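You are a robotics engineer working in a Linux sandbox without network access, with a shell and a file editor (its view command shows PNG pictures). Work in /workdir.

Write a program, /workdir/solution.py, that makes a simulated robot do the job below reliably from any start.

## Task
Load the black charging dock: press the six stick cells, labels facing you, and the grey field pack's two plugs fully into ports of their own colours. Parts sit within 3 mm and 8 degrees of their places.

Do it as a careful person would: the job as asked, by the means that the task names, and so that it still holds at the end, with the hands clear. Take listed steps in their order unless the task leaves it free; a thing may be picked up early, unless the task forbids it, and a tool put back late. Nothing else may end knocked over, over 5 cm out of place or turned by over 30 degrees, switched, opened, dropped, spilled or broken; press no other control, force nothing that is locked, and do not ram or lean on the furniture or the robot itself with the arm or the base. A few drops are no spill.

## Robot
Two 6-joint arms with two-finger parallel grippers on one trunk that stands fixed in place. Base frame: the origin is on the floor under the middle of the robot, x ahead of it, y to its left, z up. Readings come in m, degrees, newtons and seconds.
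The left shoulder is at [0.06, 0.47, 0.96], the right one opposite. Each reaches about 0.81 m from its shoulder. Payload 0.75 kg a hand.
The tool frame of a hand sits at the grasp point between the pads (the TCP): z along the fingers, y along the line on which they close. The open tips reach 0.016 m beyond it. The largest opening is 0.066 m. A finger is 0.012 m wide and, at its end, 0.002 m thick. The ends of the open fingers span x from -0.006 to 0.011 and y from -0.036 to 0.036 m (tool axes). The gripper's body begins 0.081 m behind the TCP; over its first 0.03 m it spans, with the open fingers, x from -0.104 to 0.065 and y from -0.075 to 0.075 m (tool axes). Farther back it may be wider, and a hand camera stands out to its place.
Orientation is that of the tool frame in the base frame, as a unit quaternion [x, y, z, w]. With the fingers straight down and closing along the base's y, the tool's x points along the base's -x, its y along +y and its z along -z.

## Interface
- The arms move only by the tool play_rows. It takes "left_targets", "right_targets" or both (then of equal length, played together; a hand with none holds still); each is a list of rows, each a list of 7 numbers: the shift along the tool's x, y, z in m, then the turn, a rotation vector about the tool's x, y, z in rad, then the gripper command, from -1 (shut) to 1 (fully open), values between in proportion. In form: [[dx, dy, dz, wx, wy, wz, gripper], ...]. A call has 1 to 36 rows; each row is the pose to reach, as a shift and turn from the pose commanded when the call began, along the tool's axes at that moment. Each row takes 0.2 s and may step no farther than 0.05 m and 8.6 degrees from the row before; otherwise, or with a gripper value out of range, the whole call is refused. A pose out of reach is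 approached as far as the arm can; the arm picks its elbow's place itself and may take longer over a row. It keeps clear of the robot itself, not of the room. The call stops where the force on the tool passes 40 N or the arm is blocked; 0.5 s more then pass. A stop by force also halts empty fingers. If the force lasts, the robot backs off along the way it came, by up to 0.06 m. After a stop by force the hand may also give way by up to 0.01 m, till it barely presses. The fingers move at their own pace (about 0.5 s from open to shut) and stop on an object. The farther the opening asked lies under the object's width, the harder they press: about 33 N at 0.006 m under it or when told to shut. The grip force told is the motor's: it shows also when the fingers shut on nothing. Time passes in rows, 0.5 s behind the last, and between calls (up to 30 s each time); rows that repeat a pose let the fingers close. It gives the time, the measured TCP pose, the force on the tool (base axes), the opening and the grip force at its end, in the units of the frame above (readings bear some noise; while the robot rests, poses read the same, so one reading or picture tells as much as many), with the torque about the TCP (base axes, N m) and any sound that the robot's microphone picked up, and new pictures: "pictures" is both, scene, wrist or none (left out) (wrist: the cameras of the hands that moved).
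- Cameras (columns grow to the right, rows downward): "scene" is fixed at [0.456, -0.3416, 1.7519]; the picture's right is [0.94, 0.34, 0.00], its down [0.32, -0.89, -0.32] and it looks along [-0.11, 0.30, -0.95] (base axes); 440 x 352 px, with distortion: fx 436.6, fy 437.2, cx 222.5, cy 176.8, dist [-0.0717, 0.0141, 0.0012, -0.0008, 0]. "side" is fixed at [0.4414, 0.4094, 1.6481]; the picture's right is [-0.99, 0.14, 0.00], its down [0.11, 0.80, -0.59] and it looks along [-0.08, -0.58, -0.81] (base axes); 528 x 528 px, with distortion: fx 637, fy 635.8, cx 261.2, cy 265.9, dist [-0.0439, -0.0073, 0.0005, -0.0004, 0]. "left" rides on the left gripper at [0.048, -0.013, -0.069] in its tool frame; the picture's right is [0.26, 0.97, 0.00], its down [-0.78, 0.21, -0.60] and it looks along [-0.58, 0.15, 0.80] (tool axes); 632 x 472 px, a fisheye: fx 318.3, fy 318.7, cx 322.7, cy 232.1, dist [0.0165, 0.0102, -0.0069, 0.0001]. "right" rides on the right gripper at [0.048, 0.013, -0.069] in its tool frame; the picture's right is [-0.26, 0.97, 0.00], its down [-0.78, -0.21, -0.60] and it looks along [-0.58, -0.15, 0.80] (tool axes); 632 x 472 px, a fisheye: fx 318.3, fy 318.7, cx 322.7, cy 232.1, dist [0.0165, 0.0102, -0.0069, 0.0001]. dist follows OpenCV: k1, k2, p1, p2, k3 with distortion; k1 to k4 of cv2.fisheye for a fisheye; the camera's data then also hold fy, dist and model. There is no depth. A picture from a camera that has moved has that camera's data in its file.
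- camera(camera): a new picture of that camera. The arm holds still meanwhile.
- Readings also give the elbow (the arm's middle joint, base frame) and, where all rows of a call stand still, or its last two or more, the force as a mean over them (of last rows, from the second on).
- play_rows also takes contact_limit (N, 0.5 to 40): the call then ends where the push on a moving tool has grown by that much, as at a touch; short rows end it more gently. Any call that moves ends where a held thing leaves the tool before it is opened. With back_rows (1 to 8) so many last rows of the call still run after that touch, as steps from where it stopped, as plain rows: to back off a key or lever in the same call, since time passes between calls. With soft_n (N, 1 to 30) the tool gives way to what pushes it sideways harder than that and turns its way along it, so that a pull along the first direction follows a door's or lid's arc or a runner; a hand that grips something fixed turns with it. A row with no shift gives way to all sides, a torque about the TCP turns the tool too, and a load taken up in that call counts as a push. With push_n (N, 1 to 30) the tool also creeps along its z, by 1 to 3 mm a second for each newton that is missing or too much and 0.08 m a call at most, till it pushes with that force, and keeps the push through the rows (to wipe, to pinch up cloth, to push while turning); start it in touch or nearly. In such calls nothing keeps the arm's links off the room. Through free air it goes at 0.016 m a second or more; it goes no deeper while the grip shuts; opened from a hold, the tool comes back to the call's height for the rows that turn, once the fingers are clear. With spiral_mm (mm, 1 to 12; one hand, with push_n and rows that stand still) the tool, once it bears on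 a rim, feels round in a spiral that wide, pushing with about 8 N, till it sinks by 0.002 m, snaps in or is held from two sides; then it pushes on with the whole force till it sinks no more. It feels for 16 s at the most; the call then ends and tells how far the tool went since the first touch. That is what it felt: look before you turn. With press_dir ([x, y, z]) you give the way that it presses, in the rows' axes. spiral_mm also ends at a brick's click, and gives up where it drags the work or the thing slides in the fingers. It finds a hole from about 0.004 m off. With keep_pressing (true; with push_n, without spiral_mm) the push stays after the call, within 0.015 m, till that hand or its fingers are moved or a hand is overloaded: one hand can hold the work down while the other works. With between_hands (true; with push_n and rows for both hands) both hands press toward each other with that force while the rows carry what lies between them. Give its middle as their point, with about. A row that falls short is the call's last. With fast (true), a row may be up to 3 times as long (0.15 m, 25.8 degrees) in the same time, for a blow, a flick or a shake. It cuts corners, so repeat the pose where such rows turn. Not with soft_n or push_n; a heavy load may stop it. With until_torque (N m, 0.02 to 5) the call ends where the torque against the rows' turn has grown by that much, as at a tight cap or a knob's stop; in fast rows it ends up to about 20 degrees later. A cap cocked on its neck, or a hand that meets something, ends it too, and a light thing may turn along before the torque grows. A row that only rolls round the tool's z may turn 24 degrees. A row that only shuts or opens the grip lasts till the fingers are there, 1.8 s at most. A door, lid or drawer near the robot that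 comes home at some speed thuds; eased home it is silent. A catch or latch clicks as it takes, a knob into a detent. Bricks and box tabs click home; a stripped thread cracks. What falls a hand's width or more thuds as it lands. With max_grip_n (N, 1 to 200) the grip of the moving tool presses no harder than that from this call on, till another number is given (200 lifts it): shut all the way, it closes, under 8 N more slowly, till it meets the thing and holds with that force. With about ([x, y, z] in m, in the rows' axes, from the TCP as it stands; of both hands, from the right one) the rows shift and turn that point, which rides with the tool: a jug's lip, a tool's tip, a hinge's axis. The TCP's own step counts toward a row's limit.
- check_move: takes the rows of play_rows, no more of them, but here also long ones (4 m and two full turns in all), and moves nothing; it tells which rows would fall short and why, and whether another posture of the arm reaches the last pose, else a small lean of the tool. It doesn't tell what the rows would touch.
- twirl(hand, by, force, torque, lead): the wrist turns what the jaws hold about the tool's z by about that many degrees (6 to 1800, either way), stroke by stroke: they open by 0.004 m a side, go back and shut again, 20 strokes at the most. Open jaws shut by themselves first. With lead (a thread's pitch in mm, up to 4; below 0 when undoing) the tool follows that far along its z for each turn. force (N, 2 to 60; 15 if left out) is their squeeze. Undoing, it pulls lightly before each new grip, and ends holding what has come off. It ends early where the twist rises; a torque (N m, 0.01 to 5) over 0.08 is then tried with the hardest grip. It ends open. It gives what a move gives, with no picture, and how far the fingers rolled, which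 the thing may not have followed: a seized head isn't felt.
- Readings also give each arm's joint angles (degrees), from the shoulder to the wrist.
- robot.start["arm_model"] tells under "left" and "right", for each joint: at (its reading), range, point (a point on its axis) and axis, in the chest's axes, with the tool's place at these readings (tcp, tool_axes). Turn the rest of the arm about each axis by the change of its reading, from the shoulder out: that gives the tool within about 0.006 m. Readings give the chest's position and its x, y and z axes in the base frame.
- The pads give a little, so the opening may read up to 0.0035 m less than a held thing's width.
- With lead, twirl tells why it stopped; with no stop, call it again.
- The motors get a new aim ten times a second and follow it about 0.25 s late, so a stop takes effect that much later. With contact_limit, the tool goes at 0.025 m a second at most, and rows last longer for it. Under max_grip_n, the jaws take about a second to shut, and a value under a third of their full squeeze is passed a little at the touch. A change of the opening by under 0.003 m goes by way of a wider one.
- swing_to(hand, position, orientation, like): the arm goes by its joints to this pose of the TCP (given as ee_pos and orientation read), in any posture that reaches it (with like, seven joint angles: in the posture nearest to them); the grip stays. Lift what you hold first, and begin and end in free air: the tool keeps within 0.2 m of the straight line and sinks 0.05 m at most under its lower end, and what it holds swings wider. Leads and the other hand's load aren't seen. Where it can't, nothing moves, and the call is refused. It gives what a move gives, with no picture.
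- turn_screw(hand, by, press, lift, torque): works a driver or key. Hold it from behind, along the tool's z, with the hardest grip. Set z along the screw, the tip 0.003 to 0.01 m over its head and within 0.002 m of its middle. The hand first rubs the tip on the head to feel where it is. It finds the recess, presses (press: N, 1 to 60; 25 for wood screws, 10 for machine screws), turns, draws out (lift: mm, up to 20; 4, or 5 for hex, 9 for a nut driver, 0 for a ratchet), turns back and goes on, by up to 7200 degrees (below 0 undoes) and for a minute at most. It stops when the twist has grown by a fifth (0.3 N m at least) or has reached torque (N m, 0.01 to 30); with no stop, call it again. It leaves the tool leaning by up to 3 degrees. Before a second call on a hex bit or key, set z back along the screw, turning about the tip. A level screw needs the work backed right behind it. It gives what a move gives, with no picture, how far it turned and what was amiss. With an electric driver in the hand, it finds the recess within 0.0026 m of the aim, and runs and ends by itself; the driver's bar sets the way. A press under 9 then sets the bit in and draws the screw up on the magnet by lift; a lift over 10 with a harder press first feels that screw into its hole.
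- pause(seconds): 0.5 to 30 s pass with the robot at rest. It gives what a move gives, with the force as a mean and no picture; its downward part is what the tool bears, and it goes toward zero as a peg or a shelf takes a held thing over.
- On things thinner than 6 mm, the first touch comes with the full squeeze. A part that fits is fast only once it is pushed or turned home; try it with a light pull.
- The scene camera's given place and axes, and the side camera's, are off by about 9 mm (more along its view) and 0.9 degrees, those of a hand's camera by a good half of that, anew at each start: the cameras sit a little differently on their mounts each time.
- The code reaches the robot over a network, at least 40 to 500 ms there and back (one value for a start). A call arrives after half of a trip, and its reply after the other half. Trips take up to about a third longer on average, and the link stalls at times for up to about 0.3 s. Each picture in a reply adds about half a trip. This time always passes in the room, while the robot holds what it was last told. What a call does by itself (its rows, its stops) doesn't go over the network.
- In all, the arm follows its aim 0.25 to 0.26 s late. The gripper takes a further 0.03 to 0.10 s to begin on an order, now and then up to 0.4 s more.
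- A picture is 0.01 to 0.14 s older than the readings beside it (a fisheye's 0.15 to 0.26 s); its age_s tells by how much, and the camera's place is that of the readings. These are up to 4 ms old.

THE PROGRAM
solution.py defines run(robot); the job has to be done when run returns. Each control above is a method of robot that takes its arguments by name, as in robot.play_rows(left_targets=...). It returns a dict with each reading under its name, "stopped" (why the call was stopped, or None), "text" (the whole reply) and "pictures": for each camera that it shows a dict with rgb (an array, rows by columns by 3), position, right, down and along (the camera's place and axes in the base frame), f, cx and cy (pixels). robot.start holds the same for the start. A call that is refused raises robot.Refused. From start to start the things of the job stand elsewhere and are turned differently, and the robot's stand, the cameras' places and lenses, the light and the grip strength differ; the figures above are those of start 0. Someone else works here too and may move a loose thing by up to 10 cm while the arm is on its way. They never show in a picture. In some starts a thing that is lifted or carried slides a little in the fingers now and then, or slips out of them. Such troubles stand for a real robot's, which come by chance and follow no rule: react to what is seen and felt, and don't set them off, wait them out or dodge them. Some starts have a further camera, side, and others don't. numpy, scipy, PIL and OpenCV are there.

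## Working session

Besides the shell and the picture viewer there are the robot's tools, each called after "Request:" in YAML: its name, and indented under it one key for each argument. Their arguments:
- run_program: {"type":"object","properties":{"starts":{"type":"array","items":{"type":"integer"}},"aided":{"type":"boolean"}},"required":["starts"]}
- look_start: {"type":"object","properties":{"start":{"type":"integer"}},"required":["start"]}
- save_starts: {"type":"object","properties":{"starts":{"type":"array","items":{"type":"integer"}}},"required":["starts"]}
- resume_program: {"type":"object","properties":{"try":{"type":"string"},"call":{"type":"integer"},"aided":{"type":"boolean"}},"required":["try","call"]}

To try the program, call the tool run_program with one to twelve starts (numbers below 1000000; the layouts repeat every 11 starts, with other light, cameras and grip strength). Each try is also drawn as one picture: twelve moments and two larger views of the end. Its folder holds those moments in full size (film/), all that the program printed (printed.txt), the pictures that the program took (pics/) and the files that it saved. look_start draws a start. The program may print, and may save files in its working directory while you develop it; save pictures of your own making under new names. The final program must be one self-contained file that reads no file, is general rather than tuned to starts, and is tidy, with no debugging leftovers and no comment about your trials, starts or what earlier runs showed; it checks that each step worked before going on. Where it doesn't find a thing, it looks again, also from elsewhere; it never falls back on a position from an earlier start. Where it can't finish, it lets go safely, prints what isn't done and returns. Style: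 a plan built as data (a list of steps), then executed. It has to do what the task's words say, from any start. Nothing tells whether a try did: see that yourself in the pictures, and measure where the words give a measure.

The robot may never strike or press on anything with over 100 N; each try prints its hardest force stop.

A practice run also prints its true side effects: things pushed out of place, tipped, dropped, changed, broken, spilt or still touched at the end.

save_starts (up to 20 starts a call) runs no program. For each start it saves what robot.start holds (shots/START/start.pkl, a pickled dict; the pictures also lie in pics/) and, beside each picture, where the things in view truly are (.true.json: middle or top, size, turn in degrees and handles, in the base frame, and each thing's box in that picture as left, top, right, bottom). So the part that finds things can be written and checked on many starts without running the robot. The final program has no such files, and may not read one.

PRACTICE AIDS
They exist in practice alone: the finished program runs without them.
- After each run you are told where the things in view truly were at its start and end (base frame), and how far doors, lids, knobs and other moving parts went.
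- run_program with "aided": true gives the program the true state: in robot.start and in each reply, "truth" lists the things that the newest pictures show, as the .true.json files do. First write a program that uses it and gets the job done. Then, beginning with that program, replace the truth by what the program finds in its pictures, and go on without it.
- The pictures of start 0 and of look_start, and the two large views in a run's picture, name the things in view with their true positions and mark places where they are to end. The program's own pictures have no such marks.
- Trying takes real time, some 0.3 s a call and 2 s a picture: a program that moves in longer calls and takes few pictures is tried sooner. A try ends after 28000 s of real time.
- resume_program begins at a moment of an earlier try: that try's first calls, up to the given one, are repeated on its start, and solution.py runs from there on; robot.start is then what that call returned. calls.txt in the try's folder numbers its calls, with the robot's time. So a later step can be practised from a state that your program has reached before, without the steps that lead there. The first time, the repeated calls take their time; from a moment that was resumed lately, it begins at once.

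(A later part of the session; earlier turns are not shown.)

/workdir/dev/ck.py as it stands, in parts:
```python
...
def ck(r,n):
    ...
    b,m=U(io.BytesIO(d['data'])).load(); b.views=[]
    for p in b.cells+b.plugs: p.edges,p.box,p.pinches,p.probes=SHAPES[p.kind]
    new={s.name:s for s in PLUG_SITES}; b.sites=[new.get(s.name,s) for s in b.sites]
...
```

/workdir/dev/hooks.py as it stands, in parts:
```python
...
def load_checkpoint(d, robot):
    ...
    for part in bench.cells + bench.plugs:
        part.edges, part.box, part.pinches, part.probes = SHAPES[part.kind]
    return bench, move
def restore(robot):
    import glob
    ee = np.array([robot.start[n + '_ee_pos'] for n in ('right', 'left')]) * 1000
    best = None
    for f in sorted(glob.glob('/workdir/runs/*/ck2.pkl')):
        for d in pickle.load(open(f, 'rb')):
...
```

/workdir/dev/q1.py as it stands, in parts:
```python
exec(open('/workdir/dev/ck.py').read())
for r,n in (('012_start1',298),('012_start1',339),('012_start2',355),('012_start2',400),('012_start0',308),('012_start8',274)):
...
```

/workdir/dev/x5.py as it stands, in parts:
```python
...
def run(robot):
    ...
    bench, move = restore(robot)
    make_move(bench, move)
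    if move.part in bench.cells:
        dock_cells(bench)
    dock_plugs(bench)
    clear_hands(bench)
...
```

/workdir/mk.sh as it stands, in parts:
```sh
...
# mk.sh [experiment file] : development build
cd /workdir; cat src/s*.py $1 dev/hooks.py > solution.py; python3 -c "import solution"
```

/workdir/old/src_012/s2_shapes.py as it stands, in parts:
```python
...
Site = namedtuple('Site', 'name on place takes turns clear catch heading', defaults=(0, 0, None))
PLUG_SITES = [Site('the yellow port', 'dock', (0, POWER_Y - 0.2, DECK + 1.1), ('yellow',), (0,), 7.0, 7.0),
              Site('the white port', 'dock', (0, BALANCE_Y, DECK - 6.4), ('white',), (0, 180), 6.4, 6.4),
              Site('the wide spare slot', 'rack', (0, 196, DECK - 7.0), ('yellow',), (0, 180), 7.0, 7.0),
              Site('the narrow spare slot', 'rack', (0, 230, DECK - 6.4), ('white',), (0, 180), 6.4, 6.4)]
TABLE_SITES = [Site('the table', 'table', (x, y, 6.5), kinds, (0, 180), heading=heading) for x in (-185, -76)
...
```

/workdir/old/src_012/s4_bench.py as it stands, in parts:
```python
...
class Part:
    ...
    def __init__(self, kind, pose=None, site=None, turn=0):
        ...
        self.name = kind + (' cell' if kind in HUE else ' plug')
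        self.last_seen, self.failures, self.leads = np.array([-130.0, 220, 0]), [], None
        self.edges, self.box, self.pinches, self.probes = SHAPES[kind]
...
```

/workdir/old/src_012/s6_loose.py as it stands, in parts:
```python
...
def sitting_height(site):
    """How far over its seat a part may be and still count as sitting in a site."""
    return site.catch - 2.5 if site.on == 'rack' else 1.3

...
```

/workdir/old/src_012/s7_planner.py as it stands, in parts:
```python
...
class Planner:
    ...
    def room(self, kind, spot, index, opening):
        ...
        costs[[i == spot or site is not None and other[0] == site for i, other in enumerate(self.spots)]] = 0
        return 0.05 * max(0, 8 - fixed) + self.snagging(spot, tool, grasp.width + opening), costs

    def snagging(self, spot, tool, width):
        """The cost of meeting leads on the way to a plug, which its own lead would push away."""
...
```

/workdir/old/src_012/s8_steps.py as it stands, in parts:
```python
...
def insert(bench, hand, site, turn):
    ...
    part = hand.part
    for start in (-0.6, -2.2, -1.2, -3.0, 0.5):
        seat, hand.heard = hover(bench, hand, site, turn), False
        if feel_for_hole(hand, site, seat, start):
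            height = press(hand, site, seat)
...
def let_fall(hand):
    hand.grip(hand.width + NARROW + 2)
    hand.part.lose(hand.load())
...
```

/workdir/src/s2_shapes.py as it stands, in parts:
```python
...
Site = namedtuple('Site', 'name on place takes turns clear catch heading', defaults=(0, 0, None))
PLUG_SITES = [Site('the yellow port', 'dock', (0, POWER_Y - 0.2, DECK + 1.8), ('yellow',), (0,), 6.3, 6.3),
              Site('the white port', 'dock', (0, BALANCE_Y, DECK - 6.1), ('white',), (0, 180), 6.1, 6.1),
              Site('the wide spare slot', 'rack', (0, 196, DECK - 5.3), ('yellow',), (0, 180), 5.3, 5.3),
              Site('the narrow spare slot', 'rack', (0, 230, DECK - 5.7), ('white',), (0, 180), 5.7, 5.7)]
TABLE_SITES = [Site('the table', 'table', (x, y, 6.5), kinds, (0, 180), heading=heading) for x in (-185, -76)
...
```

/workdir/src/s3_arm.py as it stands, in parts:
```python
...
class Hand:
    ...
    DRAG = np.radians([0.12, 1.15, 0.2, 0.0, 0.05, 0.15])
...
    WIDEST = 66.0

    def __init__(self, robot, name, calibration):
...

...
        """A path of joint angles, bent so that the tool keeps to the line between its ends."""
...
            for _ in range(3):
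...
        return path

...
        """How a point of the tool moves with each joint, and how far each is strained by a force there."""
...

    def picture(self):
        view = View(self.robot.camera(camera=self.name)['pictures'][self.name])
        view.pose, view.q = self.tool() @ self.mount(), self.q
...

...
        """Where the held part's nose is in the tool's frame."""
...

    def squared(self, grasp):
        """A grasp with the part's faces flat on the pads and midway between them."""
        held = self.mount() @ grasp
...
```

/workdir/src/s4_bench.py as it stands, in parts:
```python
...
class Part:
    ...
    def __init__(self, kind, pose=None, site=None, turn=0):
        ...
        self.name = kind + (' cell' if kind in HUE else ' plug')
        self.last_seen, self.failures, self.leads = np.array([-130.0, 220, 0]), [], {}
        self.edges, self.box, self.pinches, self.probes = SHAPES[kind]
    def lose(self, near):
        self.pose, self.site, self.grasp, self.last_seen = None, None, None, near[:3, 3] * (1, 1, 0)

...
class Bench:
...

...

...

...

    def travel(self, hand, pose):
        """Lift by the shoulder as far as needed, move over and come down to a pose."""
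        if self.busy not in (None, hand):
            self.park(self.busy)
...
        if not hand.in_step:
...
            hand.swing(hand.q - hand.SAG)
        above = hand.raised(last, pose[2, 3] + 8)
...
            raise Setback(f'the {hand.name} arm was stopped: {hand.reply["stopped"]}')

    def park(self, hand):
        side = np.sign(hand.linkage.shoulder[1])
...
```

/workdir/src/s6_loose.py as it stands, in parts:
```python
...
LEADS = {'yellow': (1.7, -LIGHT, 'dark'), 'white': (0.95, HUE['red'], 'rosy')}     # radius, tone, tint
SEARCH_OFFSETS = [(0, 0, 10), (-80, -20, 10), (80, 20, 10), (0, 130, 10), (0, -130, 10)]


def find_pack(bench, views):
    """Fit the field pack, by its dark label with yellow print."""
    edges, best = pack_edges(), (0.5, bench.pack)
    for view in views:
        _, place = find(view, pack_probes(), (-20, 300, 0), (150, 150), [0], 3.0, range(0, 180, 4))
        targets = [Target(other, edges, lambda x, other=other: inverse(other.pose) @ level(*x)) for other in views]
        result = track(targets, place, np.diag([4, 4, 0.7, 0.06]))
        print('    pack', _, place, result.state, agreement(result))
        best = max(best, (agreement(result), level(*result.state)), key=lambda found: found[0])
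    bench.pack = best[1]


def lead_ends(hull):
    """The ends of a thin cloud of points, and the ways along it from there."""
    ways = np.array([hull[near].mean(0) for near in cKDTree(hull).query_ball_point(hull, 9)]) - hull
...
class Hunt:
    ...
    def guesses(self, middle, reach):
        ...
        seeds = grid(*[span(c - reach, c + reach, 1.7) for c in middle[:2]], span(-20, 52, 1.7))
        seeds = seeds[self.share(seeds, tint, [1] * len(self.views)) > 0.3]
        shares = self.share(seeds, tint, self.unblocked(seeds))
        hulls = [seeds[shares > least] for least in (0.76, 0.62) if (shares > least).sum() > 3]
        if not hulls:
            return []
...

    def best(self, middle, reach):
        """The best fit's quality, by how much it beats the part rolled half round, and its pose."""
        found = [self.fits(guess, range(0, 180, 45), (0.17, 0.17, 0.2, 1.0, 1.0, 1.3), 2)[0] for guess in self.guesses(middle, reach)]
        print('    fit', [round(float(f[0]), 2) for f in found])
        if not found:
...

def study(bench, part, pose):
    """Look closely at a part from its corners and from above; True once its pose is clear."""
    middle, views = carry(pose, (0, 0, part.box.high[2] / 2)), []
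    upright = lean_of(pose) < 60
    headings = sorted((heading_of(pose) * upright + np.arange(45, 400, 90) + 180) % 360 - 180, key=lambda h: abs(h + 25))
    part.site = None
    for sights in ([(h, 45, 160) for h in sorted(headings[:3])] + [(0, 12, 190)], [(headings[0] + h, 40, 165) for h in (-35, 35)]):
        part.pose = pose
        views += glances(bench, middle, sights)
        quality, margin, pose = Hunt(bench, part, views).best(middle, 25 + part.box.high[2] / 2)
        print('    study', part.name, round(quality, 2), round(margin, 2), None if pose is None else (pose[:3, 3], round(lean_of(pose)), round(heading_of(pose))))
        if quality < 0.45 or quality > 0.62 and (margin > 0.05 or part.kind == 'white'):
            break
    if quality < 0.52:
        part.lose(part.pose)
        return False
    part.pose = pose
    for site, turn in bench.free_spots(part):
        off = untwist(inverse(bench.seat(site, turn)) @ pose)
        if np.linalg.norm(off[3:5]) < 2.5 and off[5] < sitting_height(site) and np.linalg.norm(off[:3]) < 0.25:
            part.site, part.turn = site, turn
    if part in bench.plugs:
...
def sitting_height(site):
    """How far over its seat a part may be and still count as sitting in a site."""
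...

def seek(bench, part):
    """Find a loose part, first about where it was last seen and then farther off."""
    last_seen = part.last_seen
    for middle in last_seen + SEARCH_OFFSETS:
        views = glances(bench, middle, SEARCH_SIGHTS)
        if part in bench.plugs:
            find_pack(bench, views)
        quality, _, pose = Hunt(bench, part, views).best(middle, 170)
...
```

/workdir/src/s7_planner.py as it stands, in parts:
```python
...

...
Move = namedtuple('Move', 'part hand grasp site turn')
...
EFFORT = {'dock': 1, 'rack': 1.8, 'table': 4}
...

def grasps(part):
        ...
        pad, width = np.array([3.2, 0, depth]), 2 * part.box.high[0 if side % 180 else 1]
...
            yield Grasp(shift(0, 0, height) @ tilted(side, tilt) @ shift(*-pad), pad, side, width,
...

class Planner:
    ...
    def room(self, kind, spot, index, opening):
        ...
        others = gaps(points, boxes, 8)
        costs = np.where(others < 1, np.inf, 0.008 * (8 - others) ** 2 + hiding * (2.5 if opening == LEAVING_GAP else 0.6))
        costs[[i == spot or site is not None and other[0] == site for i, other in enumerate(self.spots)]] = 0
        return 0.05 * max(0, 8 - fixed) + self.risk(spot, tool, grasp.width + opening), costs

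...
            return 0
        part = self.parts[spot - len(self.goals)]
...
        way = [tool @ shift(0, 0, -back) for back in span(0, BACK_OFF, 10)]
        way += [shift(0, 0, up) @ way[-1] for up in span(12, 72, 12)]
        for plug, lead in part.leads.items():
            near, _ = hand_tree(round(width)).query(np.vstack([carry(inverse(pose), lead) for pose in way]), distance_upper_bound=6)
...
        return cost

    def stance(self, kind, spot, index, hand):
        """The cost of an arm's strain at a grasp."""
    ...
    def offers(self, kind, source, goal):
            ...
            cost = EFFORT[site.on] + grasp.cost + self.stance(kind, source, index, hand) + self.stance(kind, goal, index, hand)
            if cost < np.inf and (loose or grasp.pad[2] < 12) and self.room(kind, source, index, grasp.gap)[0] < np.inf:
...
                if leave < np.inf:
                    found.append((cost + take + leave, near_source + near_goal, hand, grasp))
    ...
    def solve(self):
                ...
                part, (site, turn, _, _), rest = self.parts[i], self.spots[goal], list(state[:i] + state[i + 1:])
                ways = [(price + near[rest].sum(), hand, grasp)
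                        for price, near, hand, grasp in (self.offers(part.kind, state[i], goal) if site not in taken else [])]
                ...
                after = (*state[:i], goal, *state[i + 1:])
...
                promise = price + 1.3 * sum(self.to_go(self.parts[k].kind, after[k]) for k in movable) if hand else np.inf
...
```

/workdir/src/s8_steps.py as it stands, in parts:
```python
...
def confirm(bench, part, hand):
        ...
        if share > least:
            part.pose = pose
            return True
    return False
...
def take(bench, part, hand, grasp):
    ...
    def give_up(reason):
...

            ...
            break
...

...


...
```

```bash
cd /workdir; mkdir -p old; cp -r src old/src_012; python3 - <<'EOF'
import re
def sub(f, a, b):
    s=open(f).read(); assert s.count(a)==1, (f, a, s.count(a)); open(f,'w').write(s.replace(a,b))
# 1 seats
sub('src/s2_shapes.py', """(0, POWER_Y - 0.2, DECK + 1.1), ('yellow',), (0,), 7.0, 7.0)""", """(0, POWER_Y - 0.2, DECK + 1.8), ('yellow',), (0,), 6.3, 6.3)""")
sub('src/s2_shapes.py', """(0, BALANCE_Y, DECK - 6.4), ('white',), (0, 180), 6.4, 6.4)""", """(0, BALANCE_Y, DECK - 6.1), ('white',), (0, 180), 6.1, 6.1)""")
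sub('src/s2_shapes.py', """(0, 196, DECK - 7.0), ('yellow',), (0, 180), 7.0, 7.0)""", """(0, 196, DECK - 5.3), ('yellow',), (0, 180), 5.3, 5.3)""")
sub('src/s2_shapes.py', """(0, 230, DECK - 6.4), ('white',), (0, 180), 6.4, 6.4)""", """(0, 230, DECK - 5.7), ('white',), (0, 180), 5.7, 5.7)""")
sub('src/s6_loose.py', "if site.on == 'rack' else 1.3", "if site.on == 'rack' else 1.8")
# 2 arm
sub('src/s3_arm.py', """    WIDEST = 66.0
""", """    STIFFNESS = np.array([175e3, 135e3, 300e3, 40e3, 120e3, 5e3])       # N mm for a radian
    WIDEST = 66.0
""")
sub('src/s3_arm.py', """    def picture(self):
""", """    def straightened(self, path):
        \"\"\"A path of joint angles, bent so that the tool keeps to the line between its ends.\"\"\"
        path = path.copy()
        for q, goal in zip(path, np.linspace(*(self.tool(q)[:3, 3] for q in path[[0, -1]]), len(path))):
            for _ in range(3):
                here, slopes = slopes_of(lambda y: self.tool(y)[:3, 3], q, np.eye(6)[:, :3])
                q[:3] += np.clip(np.linalg.solve(slopes, goal - here), -0.3, 0.3)
        return path

    def levers(self, point):
        \"\"\"How a point of the tool moves with each joint, and how far each is strained by a force there.\"\"\"
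        _, slopes = slopes_of(lambda q: carry(self.tool(q), point), self.q, np.eye(6))
        return slopes, (slopes / self.STIFFNESS).T

    def picture(self):
""")
sub('src/s3_arm.py', """    def squared(self, grasp):
""", """    def nose(self):
        \"\"\"Where the held part's nose is in the tool's frame.\"\"\"
        return (self.mount() @ self.part.grasp)[:3, 3]

    def squared(self, grasp):
""")
# 3 travel
s=open('src/s4_bench.py').read()
a=s.index("    def travel(self, hand, pose):"); b=s.index("    def park(self, hand):")
s=s[:a]+'''    def route(self, hand, ends):
        """The lowest clear path between two postures; a plug is carried straight, to spare its lead."""
        tied = hand.part in self.plugs
        leads = [lead for plug, lead in hand.part.leads.items() if plug is not hand.part] if tied else []

        def room(q):
            nears = [hand_tree(round(hand.width)).query(carry(inverse(hand.tool(q)), lead), distance_upper_bound=15)[0].min()
                     for lead in leads]
            return np.array([self.clearance(hand, hand.tool(q)), min(nears + [15])])

        wanted = np.min([(22, 12)] + [room(q) - 1.5 for q in ends], 0)
        far = np.linalg.norm((hand.tool(ends[1]) - hand.tool(ends[0]))[:2, 3]) > 25
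        heights = [far * (45 if tied else 65 if hand.part else OVER_LEADS)] + [65] * tied + [90 if hand.part else 120, 135, 160, 190, 225, 270]
        for pair in sorted(itertools.product(heights, heights), key=sum) if tied else zip(heights, heights):
            first, last = map(hand.raised, ends, pair)
            path = np.linspace(first, last, int(np.abs(last - first).max() / 0.05) + 2)
            path = hand.straightened(path) if tied else path
            if all(hand.linkage.slack(q) > 2 or not tied for q in path) and all((room(q) >= wanted).all() for q in path):
                return path if tied else path[[0, -1]]
        return first, last

    def travel(self, hand, pose):
        """Lift by the shoulder as far as needed, move over and come down to a pose."""
        if self.busy not in (None, hand):
            self.park(self.busy)
        self.busy, goal = hand, hand.joints(pose)
        first, *between, last = self.route(hand, (hand.q, goal))
        if not hand.in_step:
            hand.go([hand.raised(first, 110 if hand.part in self.plugs else 170)])
            hand.swing(hand.q - hand.SAG)
        above = hand.raised(last, pose[2, 3] + 8)
        if not hand.go([first, first, *between, above, above, goal]):
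            raise Setback(f'the {hand.name} arm was stopped: {hand.reply["stopped"]}')

'''+s[b:]
open('src/s4_bench.py','w').write(s)
sub('src/s4_bench.py', "np.array([-130.0, 220, 0]), [], None", "np.array([-130.0, 220, 0]), [], {}")
# 4 planner
sub('src/s7_planner.py', """# tool is the tool's pose in the part's frame, and pad the point of the tool that meets the part's axis.
Grasp = namedtuple('Grasp', 'tool pad side width cost')""", """# tool is the tool's pose in the part's frame, pad the point of the tool that meets the part's axis,
# and gap how much wider than the part the fingers come.
Grasp = namedtuple('Grasp', 'tool pad side width cost gap', defaults=(10,))""")
sub('src/s7_planner.py', """WIDE, NARROW = 10, 4    # how much wider than a part the fingers are to take it and to leave it""", """LEAVING_GAP = 4         # how much wider than a part the fingers leave it""")
sub('src/s7_planner.py', """        for tilt in tilts:
            yield Grasp(shift(0, 0, height) @ tilted(side, tilt) @ shift(*-pad), pad, side, width,
                        cost + ((tilt - 42) / 40) ** 2 + 0.15 * (side != 0))""", """        for tilt, gap in itertools.product(tilts, (10,) if part.kind in HUE else (10, 24)):
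            yield Grasp(shift(0, 0, height) @ tilted(side, tilt) @ shift(*-pad), pad, side, width,
                        cost + ((tilt - 42) / 40) ** 2 + 0.15 * (side != 0) + 0.02 * (gap - 10), gap)""")
sub('src/s7_planner.py', "(0.6 if opening == WIDE else 2.5))", "(2.5 if opening == LEAVING_GAP else 0.6))")
sub('src/s7_planner.py', "+ self.snagging(spot, tool, grasp.width + opening), costs", "+ self.risk(spot, tool, grasp.width + opening), costs")
s=open('src/s7_planner.py').read()
a=s.index("    def snagging("); b=s.index("    def stance(")
s=s[:a]+'''    def risk(self, spot, tool, width):
        """The cost of a grasp like one that has failed, and of meeting leads, which would push their plugs away."""
        if spot in self.goals:
            return 0
        part = self.parts[spot - len(self.goals)]
        cost = sum(2.5 * np.exp(-(np.linalg.norm(untwist(inverse(failed) @ tool)[:3]) / 0.45) ** 2) for failed in part.failures)
        way = [tool @ shift(0, 0, -back) for back in span(0, BACK_OFF, 10)]
        way += [shift(0, 0, up) @ way[-1] for up in span(12, 72, 12)]
        for plug, lead in part.leads.items():
            near, _ = hand_tree(round(width)).query(np.vstack([carry(inverse(pose), lead) for pose in way]), distance_upper_bound=6)
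            cost += (4 if plug is part else 1.5) * np.log1p(np.clip(1 - near / 6, 0, 1).sum() / 2)
        return cost

'''+s[b:]
open('src/s7_planner.py','w').write(s)
sub('src/s7_planner.py', """self.room(kind, source, index, WIDE)[0] < np.inf:
                (take, near_source), (leave, near_goal) = self.room(kind, source, index, WIDE), self.room(kind, goal, index, NARROW)
""", """self.room(kind, source, index, grasp.gap)[0] < np.inf:
                take, near_source = self.room(kind, source, index, grasp.gap)
                leave, near_goal = self.room(kind, goal, index, LEAVING_GAP)
""")
sub('src/s7_planner.py', "price + near[rest].sum() + 0.8 * part.failures.count((hand, grasp.side)), hand, grasp)", "price + near[rest].sum(), hand, grasp)")
sub('src/s7_planner.py', "price += cost + 0.05 * bool(moves and moves[-1].hand is not hand)", "price += cost + 0.05 * bool(moves and moves[-1].hand is not hand) + 0.3 * (part.kind == 'yellow' and len(open_parts) > 1)")
# steps
f='src/s8_steps.py'
sub(f, "        hand.grip(grasp.width + WIDE)\n", "        hand.grip(grasp.width + grasp.gap)\n")
sub(f, "    hand.opening = grasp.width + WIDE\n", "    hand.opening = grasp.width + grasp.gap\n")
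sub(f, "hand.width + NARROW + 0.5", "hand.width + LEAVING_GAP + 0.5")
sub(f, "hand.width + NARROW + 2", "hand.width + LEAVING_GAP + 2")
sub(f, """    hand.play([hand.aim + SHOULDER * np.degrees(hand.steer(grasp.pad, carry(tool, grasp.pad), 2))] * 2)
    print('    grasp error', untwist(inverse(tool) @ hand.tool())[3:])
    if np.linalg.norm((hand.tool() - tool)[:3, 3]) > 4.5:
        give_up(f'the hand did not get to the {part.name}')
""", """    for allowed in (3, 3.5, 4.5):
        hand.play([hand.aim + SHOULDER * np.degrees(hand.steer(grasp.pad, carry(tool, grasp.pad), 2))] * 2)
        print('    grasp error', untwist(inverse(tool) @ hand.tool())[3:])
        if np.linalg.norm((hand.tool() - tool)[:3, 3]) < allowed:
            break
        hand.glide([shift(0, 0, 7) @ tool, shift(0, 0, 3) @ tool])
    else:
        give_up(f'the hand did not get to the {part.name}')
""")
sub(f, """        move.part.failures.append((move.hand, move.grasp.side))
""", """        move.part.failures.append(tool)
""")
sub(f, """    try:
        take(bench, move.part, move.hand, move.grasp)
""", """    tool = move.part.pose @ move.grasp.tool
    try:
        take(bench, move.part, move.hand, move.grasp)
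""")
s=open(f).read()
a=s.index("def feel_for_hole("); b=s.index("def let_go(")
s=s[:a]+'''def feel_for_hole(hand, site, seat, start):
    """Set the nose lightly on the rim, start mm ahead of the hole, and wag it back, then forward, until it is in."""
    nose, mouth = hand.nose(), carry(seat, (0, 0, site.catch))
    sideways = unit(hand.tool()[:3, 1] * (1, 1, 0))
    axes = np.array([np.cross(sideways, Z), sideways, Z])
    way = np.degrees(hand.steer(nose, mouth + start * axes[0]))
    hand.play([hand.aim + SHOULDER * (way + 0.3)] * 3, 1.5)
    slopes, strains = hand.levers(nose)
    supple = np.diag([1, 0, 1, 1, 1, 1]) @ strains          # the shoulder sticks too much for fine moves
    steps, strains = supple @ np.linalg.inv(slopes @ supple) @ axes[:2].T, strains @ axes.T
    rest, origin = hand.aim, axes[:2] @ (carry(hand.tool(), nose) - mouth)
    sweep = iter(start + np.r_[np.arange(0, -2.6, -0.5), np.arange(-2.6, 3.3, 0.45)])
    pull, drags, push, rim, goal = 0, {1: 0.7, -1: -0.7}, 1.0, -np.inf, None
    for side in itertools.cycle((1, -1)):
        x, y, z = axes @ (carry(hand.tool(), nose) - mouth)
        print('    feel', np.array([x, y, z]), np.degrees(hand.q - hand.aim), goal, round(pull, 1), round(drags[-side], 1), push)
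        rim = max(rim, z)
        if hand.heard or z < np.clip(rim, 0.5, 1.0) - 2:
            return True
        if z < min(rim, 0.6) - 0.55 or z < -0.55:
            push, pull, goal = push + 1, 0, (x, y + 0.5 * side)
        else:
            if goal:
                pull = np.clip(pull + 0.3 * (goal[0] - x), -3, 3)
                drags[-side] = np.clip(drags[-side] + 0.35 * (goal[1] - y), -3.5, 3.5)
            goal = next(sweep, None), 0.9 * side
        if goal[0] is None or abs(x - start) > 5 or abs(y) > 4 or z > 4 or push > 7 or not hand.in_step:
            return False
        strain = strains @ (pull, drags[side], -push)
        aim = rest + steps @ (goal - origin) + strain
        aim[1] = hand.q[1] + strain[1]
        hand.play([aim] * 2)


def press(hand, site, seat):
    """Push the held part straight down until it snaps in, or sits in the rack; its height over the seat."""
    lowest, hardest = (0.8, 6) if site.on == 'rack' else (-1.5, 17)
    entry, (_, strains) = carry(inverse(seat), hand.load()[:3, 3]), hand.levers(hand.nose())
    for force in itertools.count(2):
        place = carry(inverse(seat), hand.load()[:3, 3])
        print('    press', place, np.degrees(hand.q - hand.aim), force - 1)
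        if hand.heard or place[2] < lowest or force > hardest or np.linalg.norm((place - entry)[:2]) > 3 or not hand.in_step:
            return place[2]
        upright = hand.joints(hand.carrying_to(seat @ shift(*entry[:2], place[2])))
        hand.play([upright - hand.SAG + hand.DRAG * (0, 1, 0, 0, 0, 0) - strains @ Z * force])


'''+s[b:]
open(f,'w').write(s)
sub(f, """    for start in (-0.6, -2.2, -1.2, -3.0, 0.5):
        seat, hand.heard = hover(bench, hand, site, turn), False
        if feel_for_hole(hand, site, seat, start):""", """    for start in (-0.6, -1.6, 0, -2.2, 0.6):
        seat, hand.heard = hover(bench, hand, site, turn), False
        if feel_for_hole(hand, site, seat, start - 0.6 * (part in bench.plugs)):""")
EOF
grep -n "WIDE\b\|NARROW" src/*.py
```

```text
(no output)
```

```bash
cd /workdir; python3 - <<'EOF'
def sub(f, a, b):
    s=open(f).read(); assert s.count(a)==1, (f, a, s.count(a)); open(f,'w').write(s.replace(a,b))
f='src/s8_steps.py'
sub(f, """        if z < min(rim, 0.6) - 0.55 or z < -0.55:
            push, pull, goal = push + 1, 0, (x, y + 0.5 * side)
""", """        if z < np.clip(rim, -0.5, 0.6) - 0.55:
            push, pull, drags[side], goal = push + 1, 0, 0.6 * side, (x, y + 0.5 * side)
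""")
f='src/s6_loose.py'
s=open(f).read()
a=s.index("def find_pack("); b=s.index("def lead_ends(")
s=s[:a]+'''def find_pack(bench, views):
    """Fit the field pack where it last lay, or else seek it by its dark label with yellow print."""
    known = [] if bench.pack is None else [np.r_[bench.pack[:3, 3], np.radians(heading_of(bench.pack))]]
    sought = (find(view, pack_probes(), (-20, 300, 0), (150, 150), [0], 3.0, range(0, 180, 4))[1] for view in views)
    targets = [Target(view, pack_edges(), lambda x, view=view: inverse(view.pose) @ level(*x)) for view in views]
    for place in itertools.chain(known, sought):
        result = track(targets, place, np.diag([4, 4, 0.7, 0.06]))
        print('    pack', place, result.state, agreement(result))
        if agreement(result) > 0.55:
            bench.pack = level(*result.state)
            return


'''+s[b:]
open(f,'w').write(s)
sub(f, """        seeds = seeds[self.share(seeds, tint, [1] * len(self.views)) > 0.3]
        shares = self.share(seeds, tint, self.unblocked(seeds))
        hulls = [seeds[shares > least] for least in (0.76, 0.62) if (shares > least).sum() > 3]
""", """        seeds = np.vstack([some[self.share(some, tint, [1] * len(self.views)) > 0.3] for some in np.array_split(seeds, 20)])
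        seeds = seeds[np.min([zone.distance(seeds) for zone in self.bench.UNSEEN], 0) > 40]
        shares = self.share(seeds, tint, self.unblocked(seeds))
        top = np.clip(np.sort(shares)[-10:].min(initial=1), 0.5, 0.9)
        hulls = [seeds[shares > least * top] for least in (0.85, 0.69) if (shares > least * top).sum() > 3]
""")
sub(f, """    def best(self, middle, reach):
        \"\"\"The best fit's quality, by how much it beats the part rolled half round, and its pose.\"\"\"
        found = [self.fits(guess, range(0, 180, 45), (0.17, 0.17, 0.2, 1.0, 1.0, 1.3), 2)[0] for guess in self.guesses(middle, reach)]
""", """    def best(self, middle, reach, hints=()):
        \"\"\"The best fit's quality, by how much it beats the part rolled half round, and its pose.\"\"\"
        found = [self.fits(guess, range(0, 180, 45), (0.17, 0.17, 0.2, 1.0, 1.0, 1.3), 2)[0] for guess in self.guesses(middle, reach)]
        found += [self.fits(hint, (0,), (0.17, 0.17, 0.2, 2.5, 2.5, 1.3), 3)[0] for hint in hints]
""")
s=open(f).read()
a=s.index("def study("); b=s.index("    part.pose = pose\n    for site, turn")
s=s[:a]+'''def study(bench, part, pose):
    """Look closely at a part from its corners and from above; True once its pose is clear."""
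    middle, views, hints = carry(pose, (0, 0, part.box.high[2] / 2)), [], [pose]
    upright = lean_of(pose) < 60
    headings = sorted((heading_of(pose) * upright + np.arange(45, 400, 90) + 180) % 360 - 180, key=lambda h: abs(h + 25))
    part.site, part.pose = None, pose
    for sights in ([(h, 45, 160) for h in sorted(headings[:3])] + [(0, 12, 190)],
                   [(headings[0] + h, 40, 165) for h in (-35, 35)],
                   [(headings[1] + h, 58, 175) for h in (-30, 25)]):
        views += glances(bench, middle, sights)
        if part in bench.plugs:
            find_pack(bench, views)
        quality, margin, pose = Hunt(bench, part, views).best(middle, 25 + part.box.high[2] / 2, hints)
        print('    study', part.name, round(quality, 2), round(margin, 2), None if pose is None else (pose[:3, 3], round(lean_of(pose)), round(heading_of(pose))))
        if quality < 0.3 or quality > 0.62 and (margin > 0.05 or part.kind == 'white' or len(hints) > 1):
            break
        hints = [hints[0], pose]
    if quality < 0.52:
        part.lose(part.pose)
        return False
'''+s[b:]
open(f,'w').write(s)
sub(f, """    last_seen = part.last_seen
    for middle in last_seen + SEARCH_OFFSETS:
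""", """    last_seen = part.last_seen
    if last_seen is not None and study(bench, part, last_seen):
        return
    for middle in (FIRST_SOUGHT if last_seen is None else last_seen[:3, 3] * (1, 1, 0)) + np.array(SEARCH_OFFSETS):
""")
sub(f, "SEARCH_OFFSETS = ", "FIRST_SOUGHT = (-130, 220, 0)\nSEARCH_OFFSETS = ")
f='src/s4_bench.py'
sub(f, "np.array([-130.0, 220, 0]), [], {}", "None, [], {}")
sub(f, "None, None, None, near[:3, 3] * (1, 1, 0)", "None, None, None, near")
EOF
grep -n "lose(" src/*.py; sed -n '/^def study/,$p' src/s6_loose.py
```

```text
src/s0_geometry.py:115:        outer = (np.isclose(points, self.low) | np.isclose(points, self.high)).any(1)
src/s4_bench.py:17:    def lose(self, near):
src/s5_survey.py:128:            cell.lose(bench.rack() @ shift(0, 80, 0))
src/s6_loose.py:161:        part.lose(part.pose)
src/s8_steps.py:34:        part.lose(part.pose)
src/s8_steps.py:157:        part.lose(seat)
src/s8_steps.py:178:    hand.part.lose(hand.load())
def study(bench, part, pose):
    """Look closely at a part from its corners and from above; True once its pose is clear."""
    middle, views, hints = carry(pose, (0, 0, part.box.high[2] / 2)), [], [pose]
    upright = lean_of(pose) < 60
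    headings = sorted((heading_of(pose) * upright + np.arange(45, 400, 90) + 180) % 360 - 180, key=lambda h: abs(h + 25))
    part.site, part.pose = None, pose
    for sights in ([(h, 45, 160) for h in sorted(headings[:3])] + [(0, 12, 190)],
                   [(headings[0] + h, 40, 165) for h in (-35, 35)],
                   [(headings[1] + h, 58, 175) for h in (-30, 25)]):
        views += glances(bench, middle, sights)
        if part in bench.plugs:
            find_pack(bench, views)
        quality, margin, pose = Hunt(bench, part, views).best(middle, 25 + part.box.high[2] / 2, hints)
        print('    study', part.name, round(quality, 2), round(margin, 2), None if pose is None else (pose[:3, 3], round(lean_of(pose)), round(heading_of(pose))))
        if quality < 0.3 or quality > 0.62 and (margin > 0.05 or part.kind == 'white' or len(hints) > 1):
            break
        hints = [hints[0], pose]
    if quality < 0.52:
        part.lose(part.pose)
        return False
    part.pose = pose
    for site, turn in bench.free_spots(part):
        off = untwist(inverse(bench.seat(site, turn)) @ pose)
        if np.linalg.norm(off[3:5]) < 2.5 and off[5] < sitting_height(site) and np.linalg.norm(off[:3]) < 0.25:
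            part.site, part.turn = site, turn
    if part in bench.plugs:
        part.leads = {plug: trace_lead(bench, plug, views) for plug in bench.plugs if plug.pose is not None}
        DEV.setdefault('leads', []).append((len(DEV['views']), part.kind, pose, list(part.leads.values())))
    return True


def sitting_height(site):
    """How far over its seat a part may be and still count as sitting in a site."""
    return site.catch - 2.5 if site.on == 'rack' else 1.8


def seek(bench, part):
    """Find a loose part, first about where it was last seen and then farther off."""
    last_seen = part.last_seen
    if last_seen is not None and study(bench, part, last_seen):
        return
    for middle in (FIRST_SOUGHT if last_seen is None else last_seen[:3, 3] * (1, 1, 0)) + np.array(SEARCH_OFFSETS):
        views = glances(bench, middle, SEARCH_SIGHTS)
        if part in bench.plugs:
            find_pack(bench, views)
        quality, _, pose = Hunt(bench, part, views).best(middle, 170)
        print('    seek', part.name, round(quality, 2), None if pose is None else pose[:3, 3])
        if quality > 0.42 and study(bench, part, pose):
            return
    part.last_seen = last_seen
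    print(f'The {part.name} was not found.')
```

```bash
cd /workdir; python3 - <<'EOF'
def sub(f, a, b):
    s=open(f).read(); assert s.count(a)==1, (f, a, s.count(a)); open(f,'w').write(s.replace(a,b))
f='src/s6_loose.py'
sub(f, """        if quality < 0.3 or quality > 0.62 and (margin > 0.05 or part.kind == 'white' or len(hints) > 1):""",
       """        if quality < 0.3 or quality > 0.62 and (margin > 0.05 or part.kind == 'white'):""")
sub(f, """    middle, views, hints = carry(pose, (0, 0, part.box.high[2] / 2)), [], [pose]
""", """    middle, views, hints = np.minimum(carry(pose, (0, 0, part.box.high[2] / 2)), (np.inf, np.inf, 55)), [], [pose]
""")
sub(f, """        found = [self.fits(guess, range(0, 180, 45)""", """        if not self.views:
            return 0, 0, None
        found = [self.fits(guess, range(0, 180, 45)""")
sub('dev/hooks.py', """        part.edges, part.box, part.pinches, part.probes = SHAPES[part.kind]
""", """        part.edges, part.box, part.pinches, part.probes = SHAPES[part.kind]
        part.leads = part.leads or {}; part.failures = [f for f in part.failures if isinstance(f, np.ndarray)]
        if part.last_seen is not None and part.last_seen.ndim == 1: part.last_seen = None
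    new = {s.name: s for s in PLUG_SITES}; bench.sites = [new.get(s.name, s) for s in bench.sites]
    for p in bench.plugs: p.site = p.site and new[p.site.name]
    move = move._replace(site=new.get(move.site.name, move.site))
""")
sub('dev/ck.py', "p.edges,p.box,p.pinches,p.probes=SHAPES[p.kind]", "p.edges,p.box,p.pinches,p.probes=SHAPES[p.kind]; p.leads=p.leads or {}")
sub('dev/x5.py', """    make_move(bench, move)
    if move.part in bench.cells:
""", """    if move.part in bench.cells:
        make_move(bench, move)
""")
EOF
cat > dev/q2.py <<'EOF'
exec(open('/workdir/dev/ck.py').read())
for r,n in (('012_start1',298),('012_start1',339),('012_start2',355),('012_start2',400),('012_start0',308),('012_start8',274)):
    b,m=ck(r,n); W=[p for p in b.plugs if not p.docked()]; t=time.time(); ms=Planner(b,W).solve(); print(r,n,round(time.time()-t,1)); show(ms)
    if ms:
        m=ms[0]; h=m.hand; tool=m.part.pose@m.grasp.tool; h.q=h.joints(shift(0,0,30)@tool); h.part=m.part; h.width=h.opening=m.grasp.width
        m.part.grasp=inverse(tool@h.mount())@m.part.pose
        over=h.carrying_to(b.seat(m.site,m.turn)@shift(0,0,m.site.clear+20)); t=time.time()
        path=b.route(h,(h.q,h.joints(over))); ex=carry(b.pack,[(0,67,14),(0,-67,14)]); ex=ex[ex[:,0].argmin()]
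        P=np.array([h.tool(q)[:3,3] for q in path]); print('   route',len(path),round(time.time()-t,1),P[0],P[len(P)//2],P[-1],'reach',np.linalg.norm(P-ex,axis=1).max().round(), 'J2', np.degrees(path[:,1]).round(1)[::3])
EOF
python3 dev/q2.py
```

```text
plan 4 26.14
012_start1 298 22.1
   ['w l s0 t35 d15 g10>white port,0', 'y l s90 t15 d10 g24>wide spare ,0', 'y l s0 t55 d10 g10>yellow port,0']
   route 21 0.4 [-71.23 224.39  60.47] [-38.61 202.2   67.45] [ -5.98 180.    74.42] reach 131.0 J2 [32.9 31.5 30.3 29.3 28.5 27.8 27.4]
plan 2 12.32
012_start1 339 11.3
   ['y l s270 t40 d10 g24>yellow port,0']
   route 69 0.8 [-99.76 236.6   57.72] [-49.88 195.19  68.42] [  0.   153.78  79.12] reach 155.0 J2 [28.6 28.6 28.7 28.7 28.8 29.  29.2 29.4 29.6 29.9 30.3 30.7 31.1 31.5 32.  32.5 33.1 33.7 34.3 34.9 35.6 36.2 36.9]
plan 3 16.55
012_start2 355 25.3
   ['w l s180 t10 d10 g10>white port,180', 'y l s270 t45 d15 g10>yellow port,0']
   route 14 0.2 [-90.72 228.73  53.66] [-41.11 202.49  62.84] [  1.41 180.    70.7 ] reach 117.0 J2 [36.9 36.3 36.  36.  36.4]
plan 2 1.84
012_start2 400 12.8
   ['y l s270 t55 d10 g10>yellow port,0']
   route 74 1.0 [-246.8   175.9    47.33] [-121.71  165.89   62.75] [ -0.   156.16  77.76] reach 205.0 J2 [30.2 29.6 29.1 28.6 28.1 27.8 27.4 27.2 27.  26.8 26.7 26.6 26.6 26.6 26.7 26.8 26.9 27.1 27.3 27.6 27.8 28.2 28.5 28.9 29.3]
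plan 5 9.52
012_start0 308 16.9
   ['w l s270 t25 d10 g24>narrow spar,0', 'w l s0 t55 d10 g10>white port,0', 'y r s0 t40 d10 g10>wide spare ,0', 'y r s0 t55 d10 g10>yellow port,0']
   route 27 0.8 [-98.58 272.67  95.13] [-117.23  245.11   82.7 ] [-135.88  217.55   70.27] reach 115.0 J2 [21.7 22.7 23.8 24.9 26.  27.2 28.5 29.9 31.3]
plan 4 6.7
012_start8 274 35.1
   ['w r s0 t35 d10 g10>white port,0', 'y r s180 t45 d10 g24>wide spare ,180', 'y r s270 t0 d10 g10>yellow port,0']
   route 68 2.6 [-201.43  188.74   66.04] [-100.69  184.46   79.92] [ -2.91 180.3   93.39] reach 138.0 J2 [21.3 21.4 21.6 21.8 22.1 22.3 22.7 23.  23.4 23.8 24.3 24.8 25.3 25.9 26.5 27.1 27.8 28.5 29.3 30.1 30.9 31.8 32.7]
```

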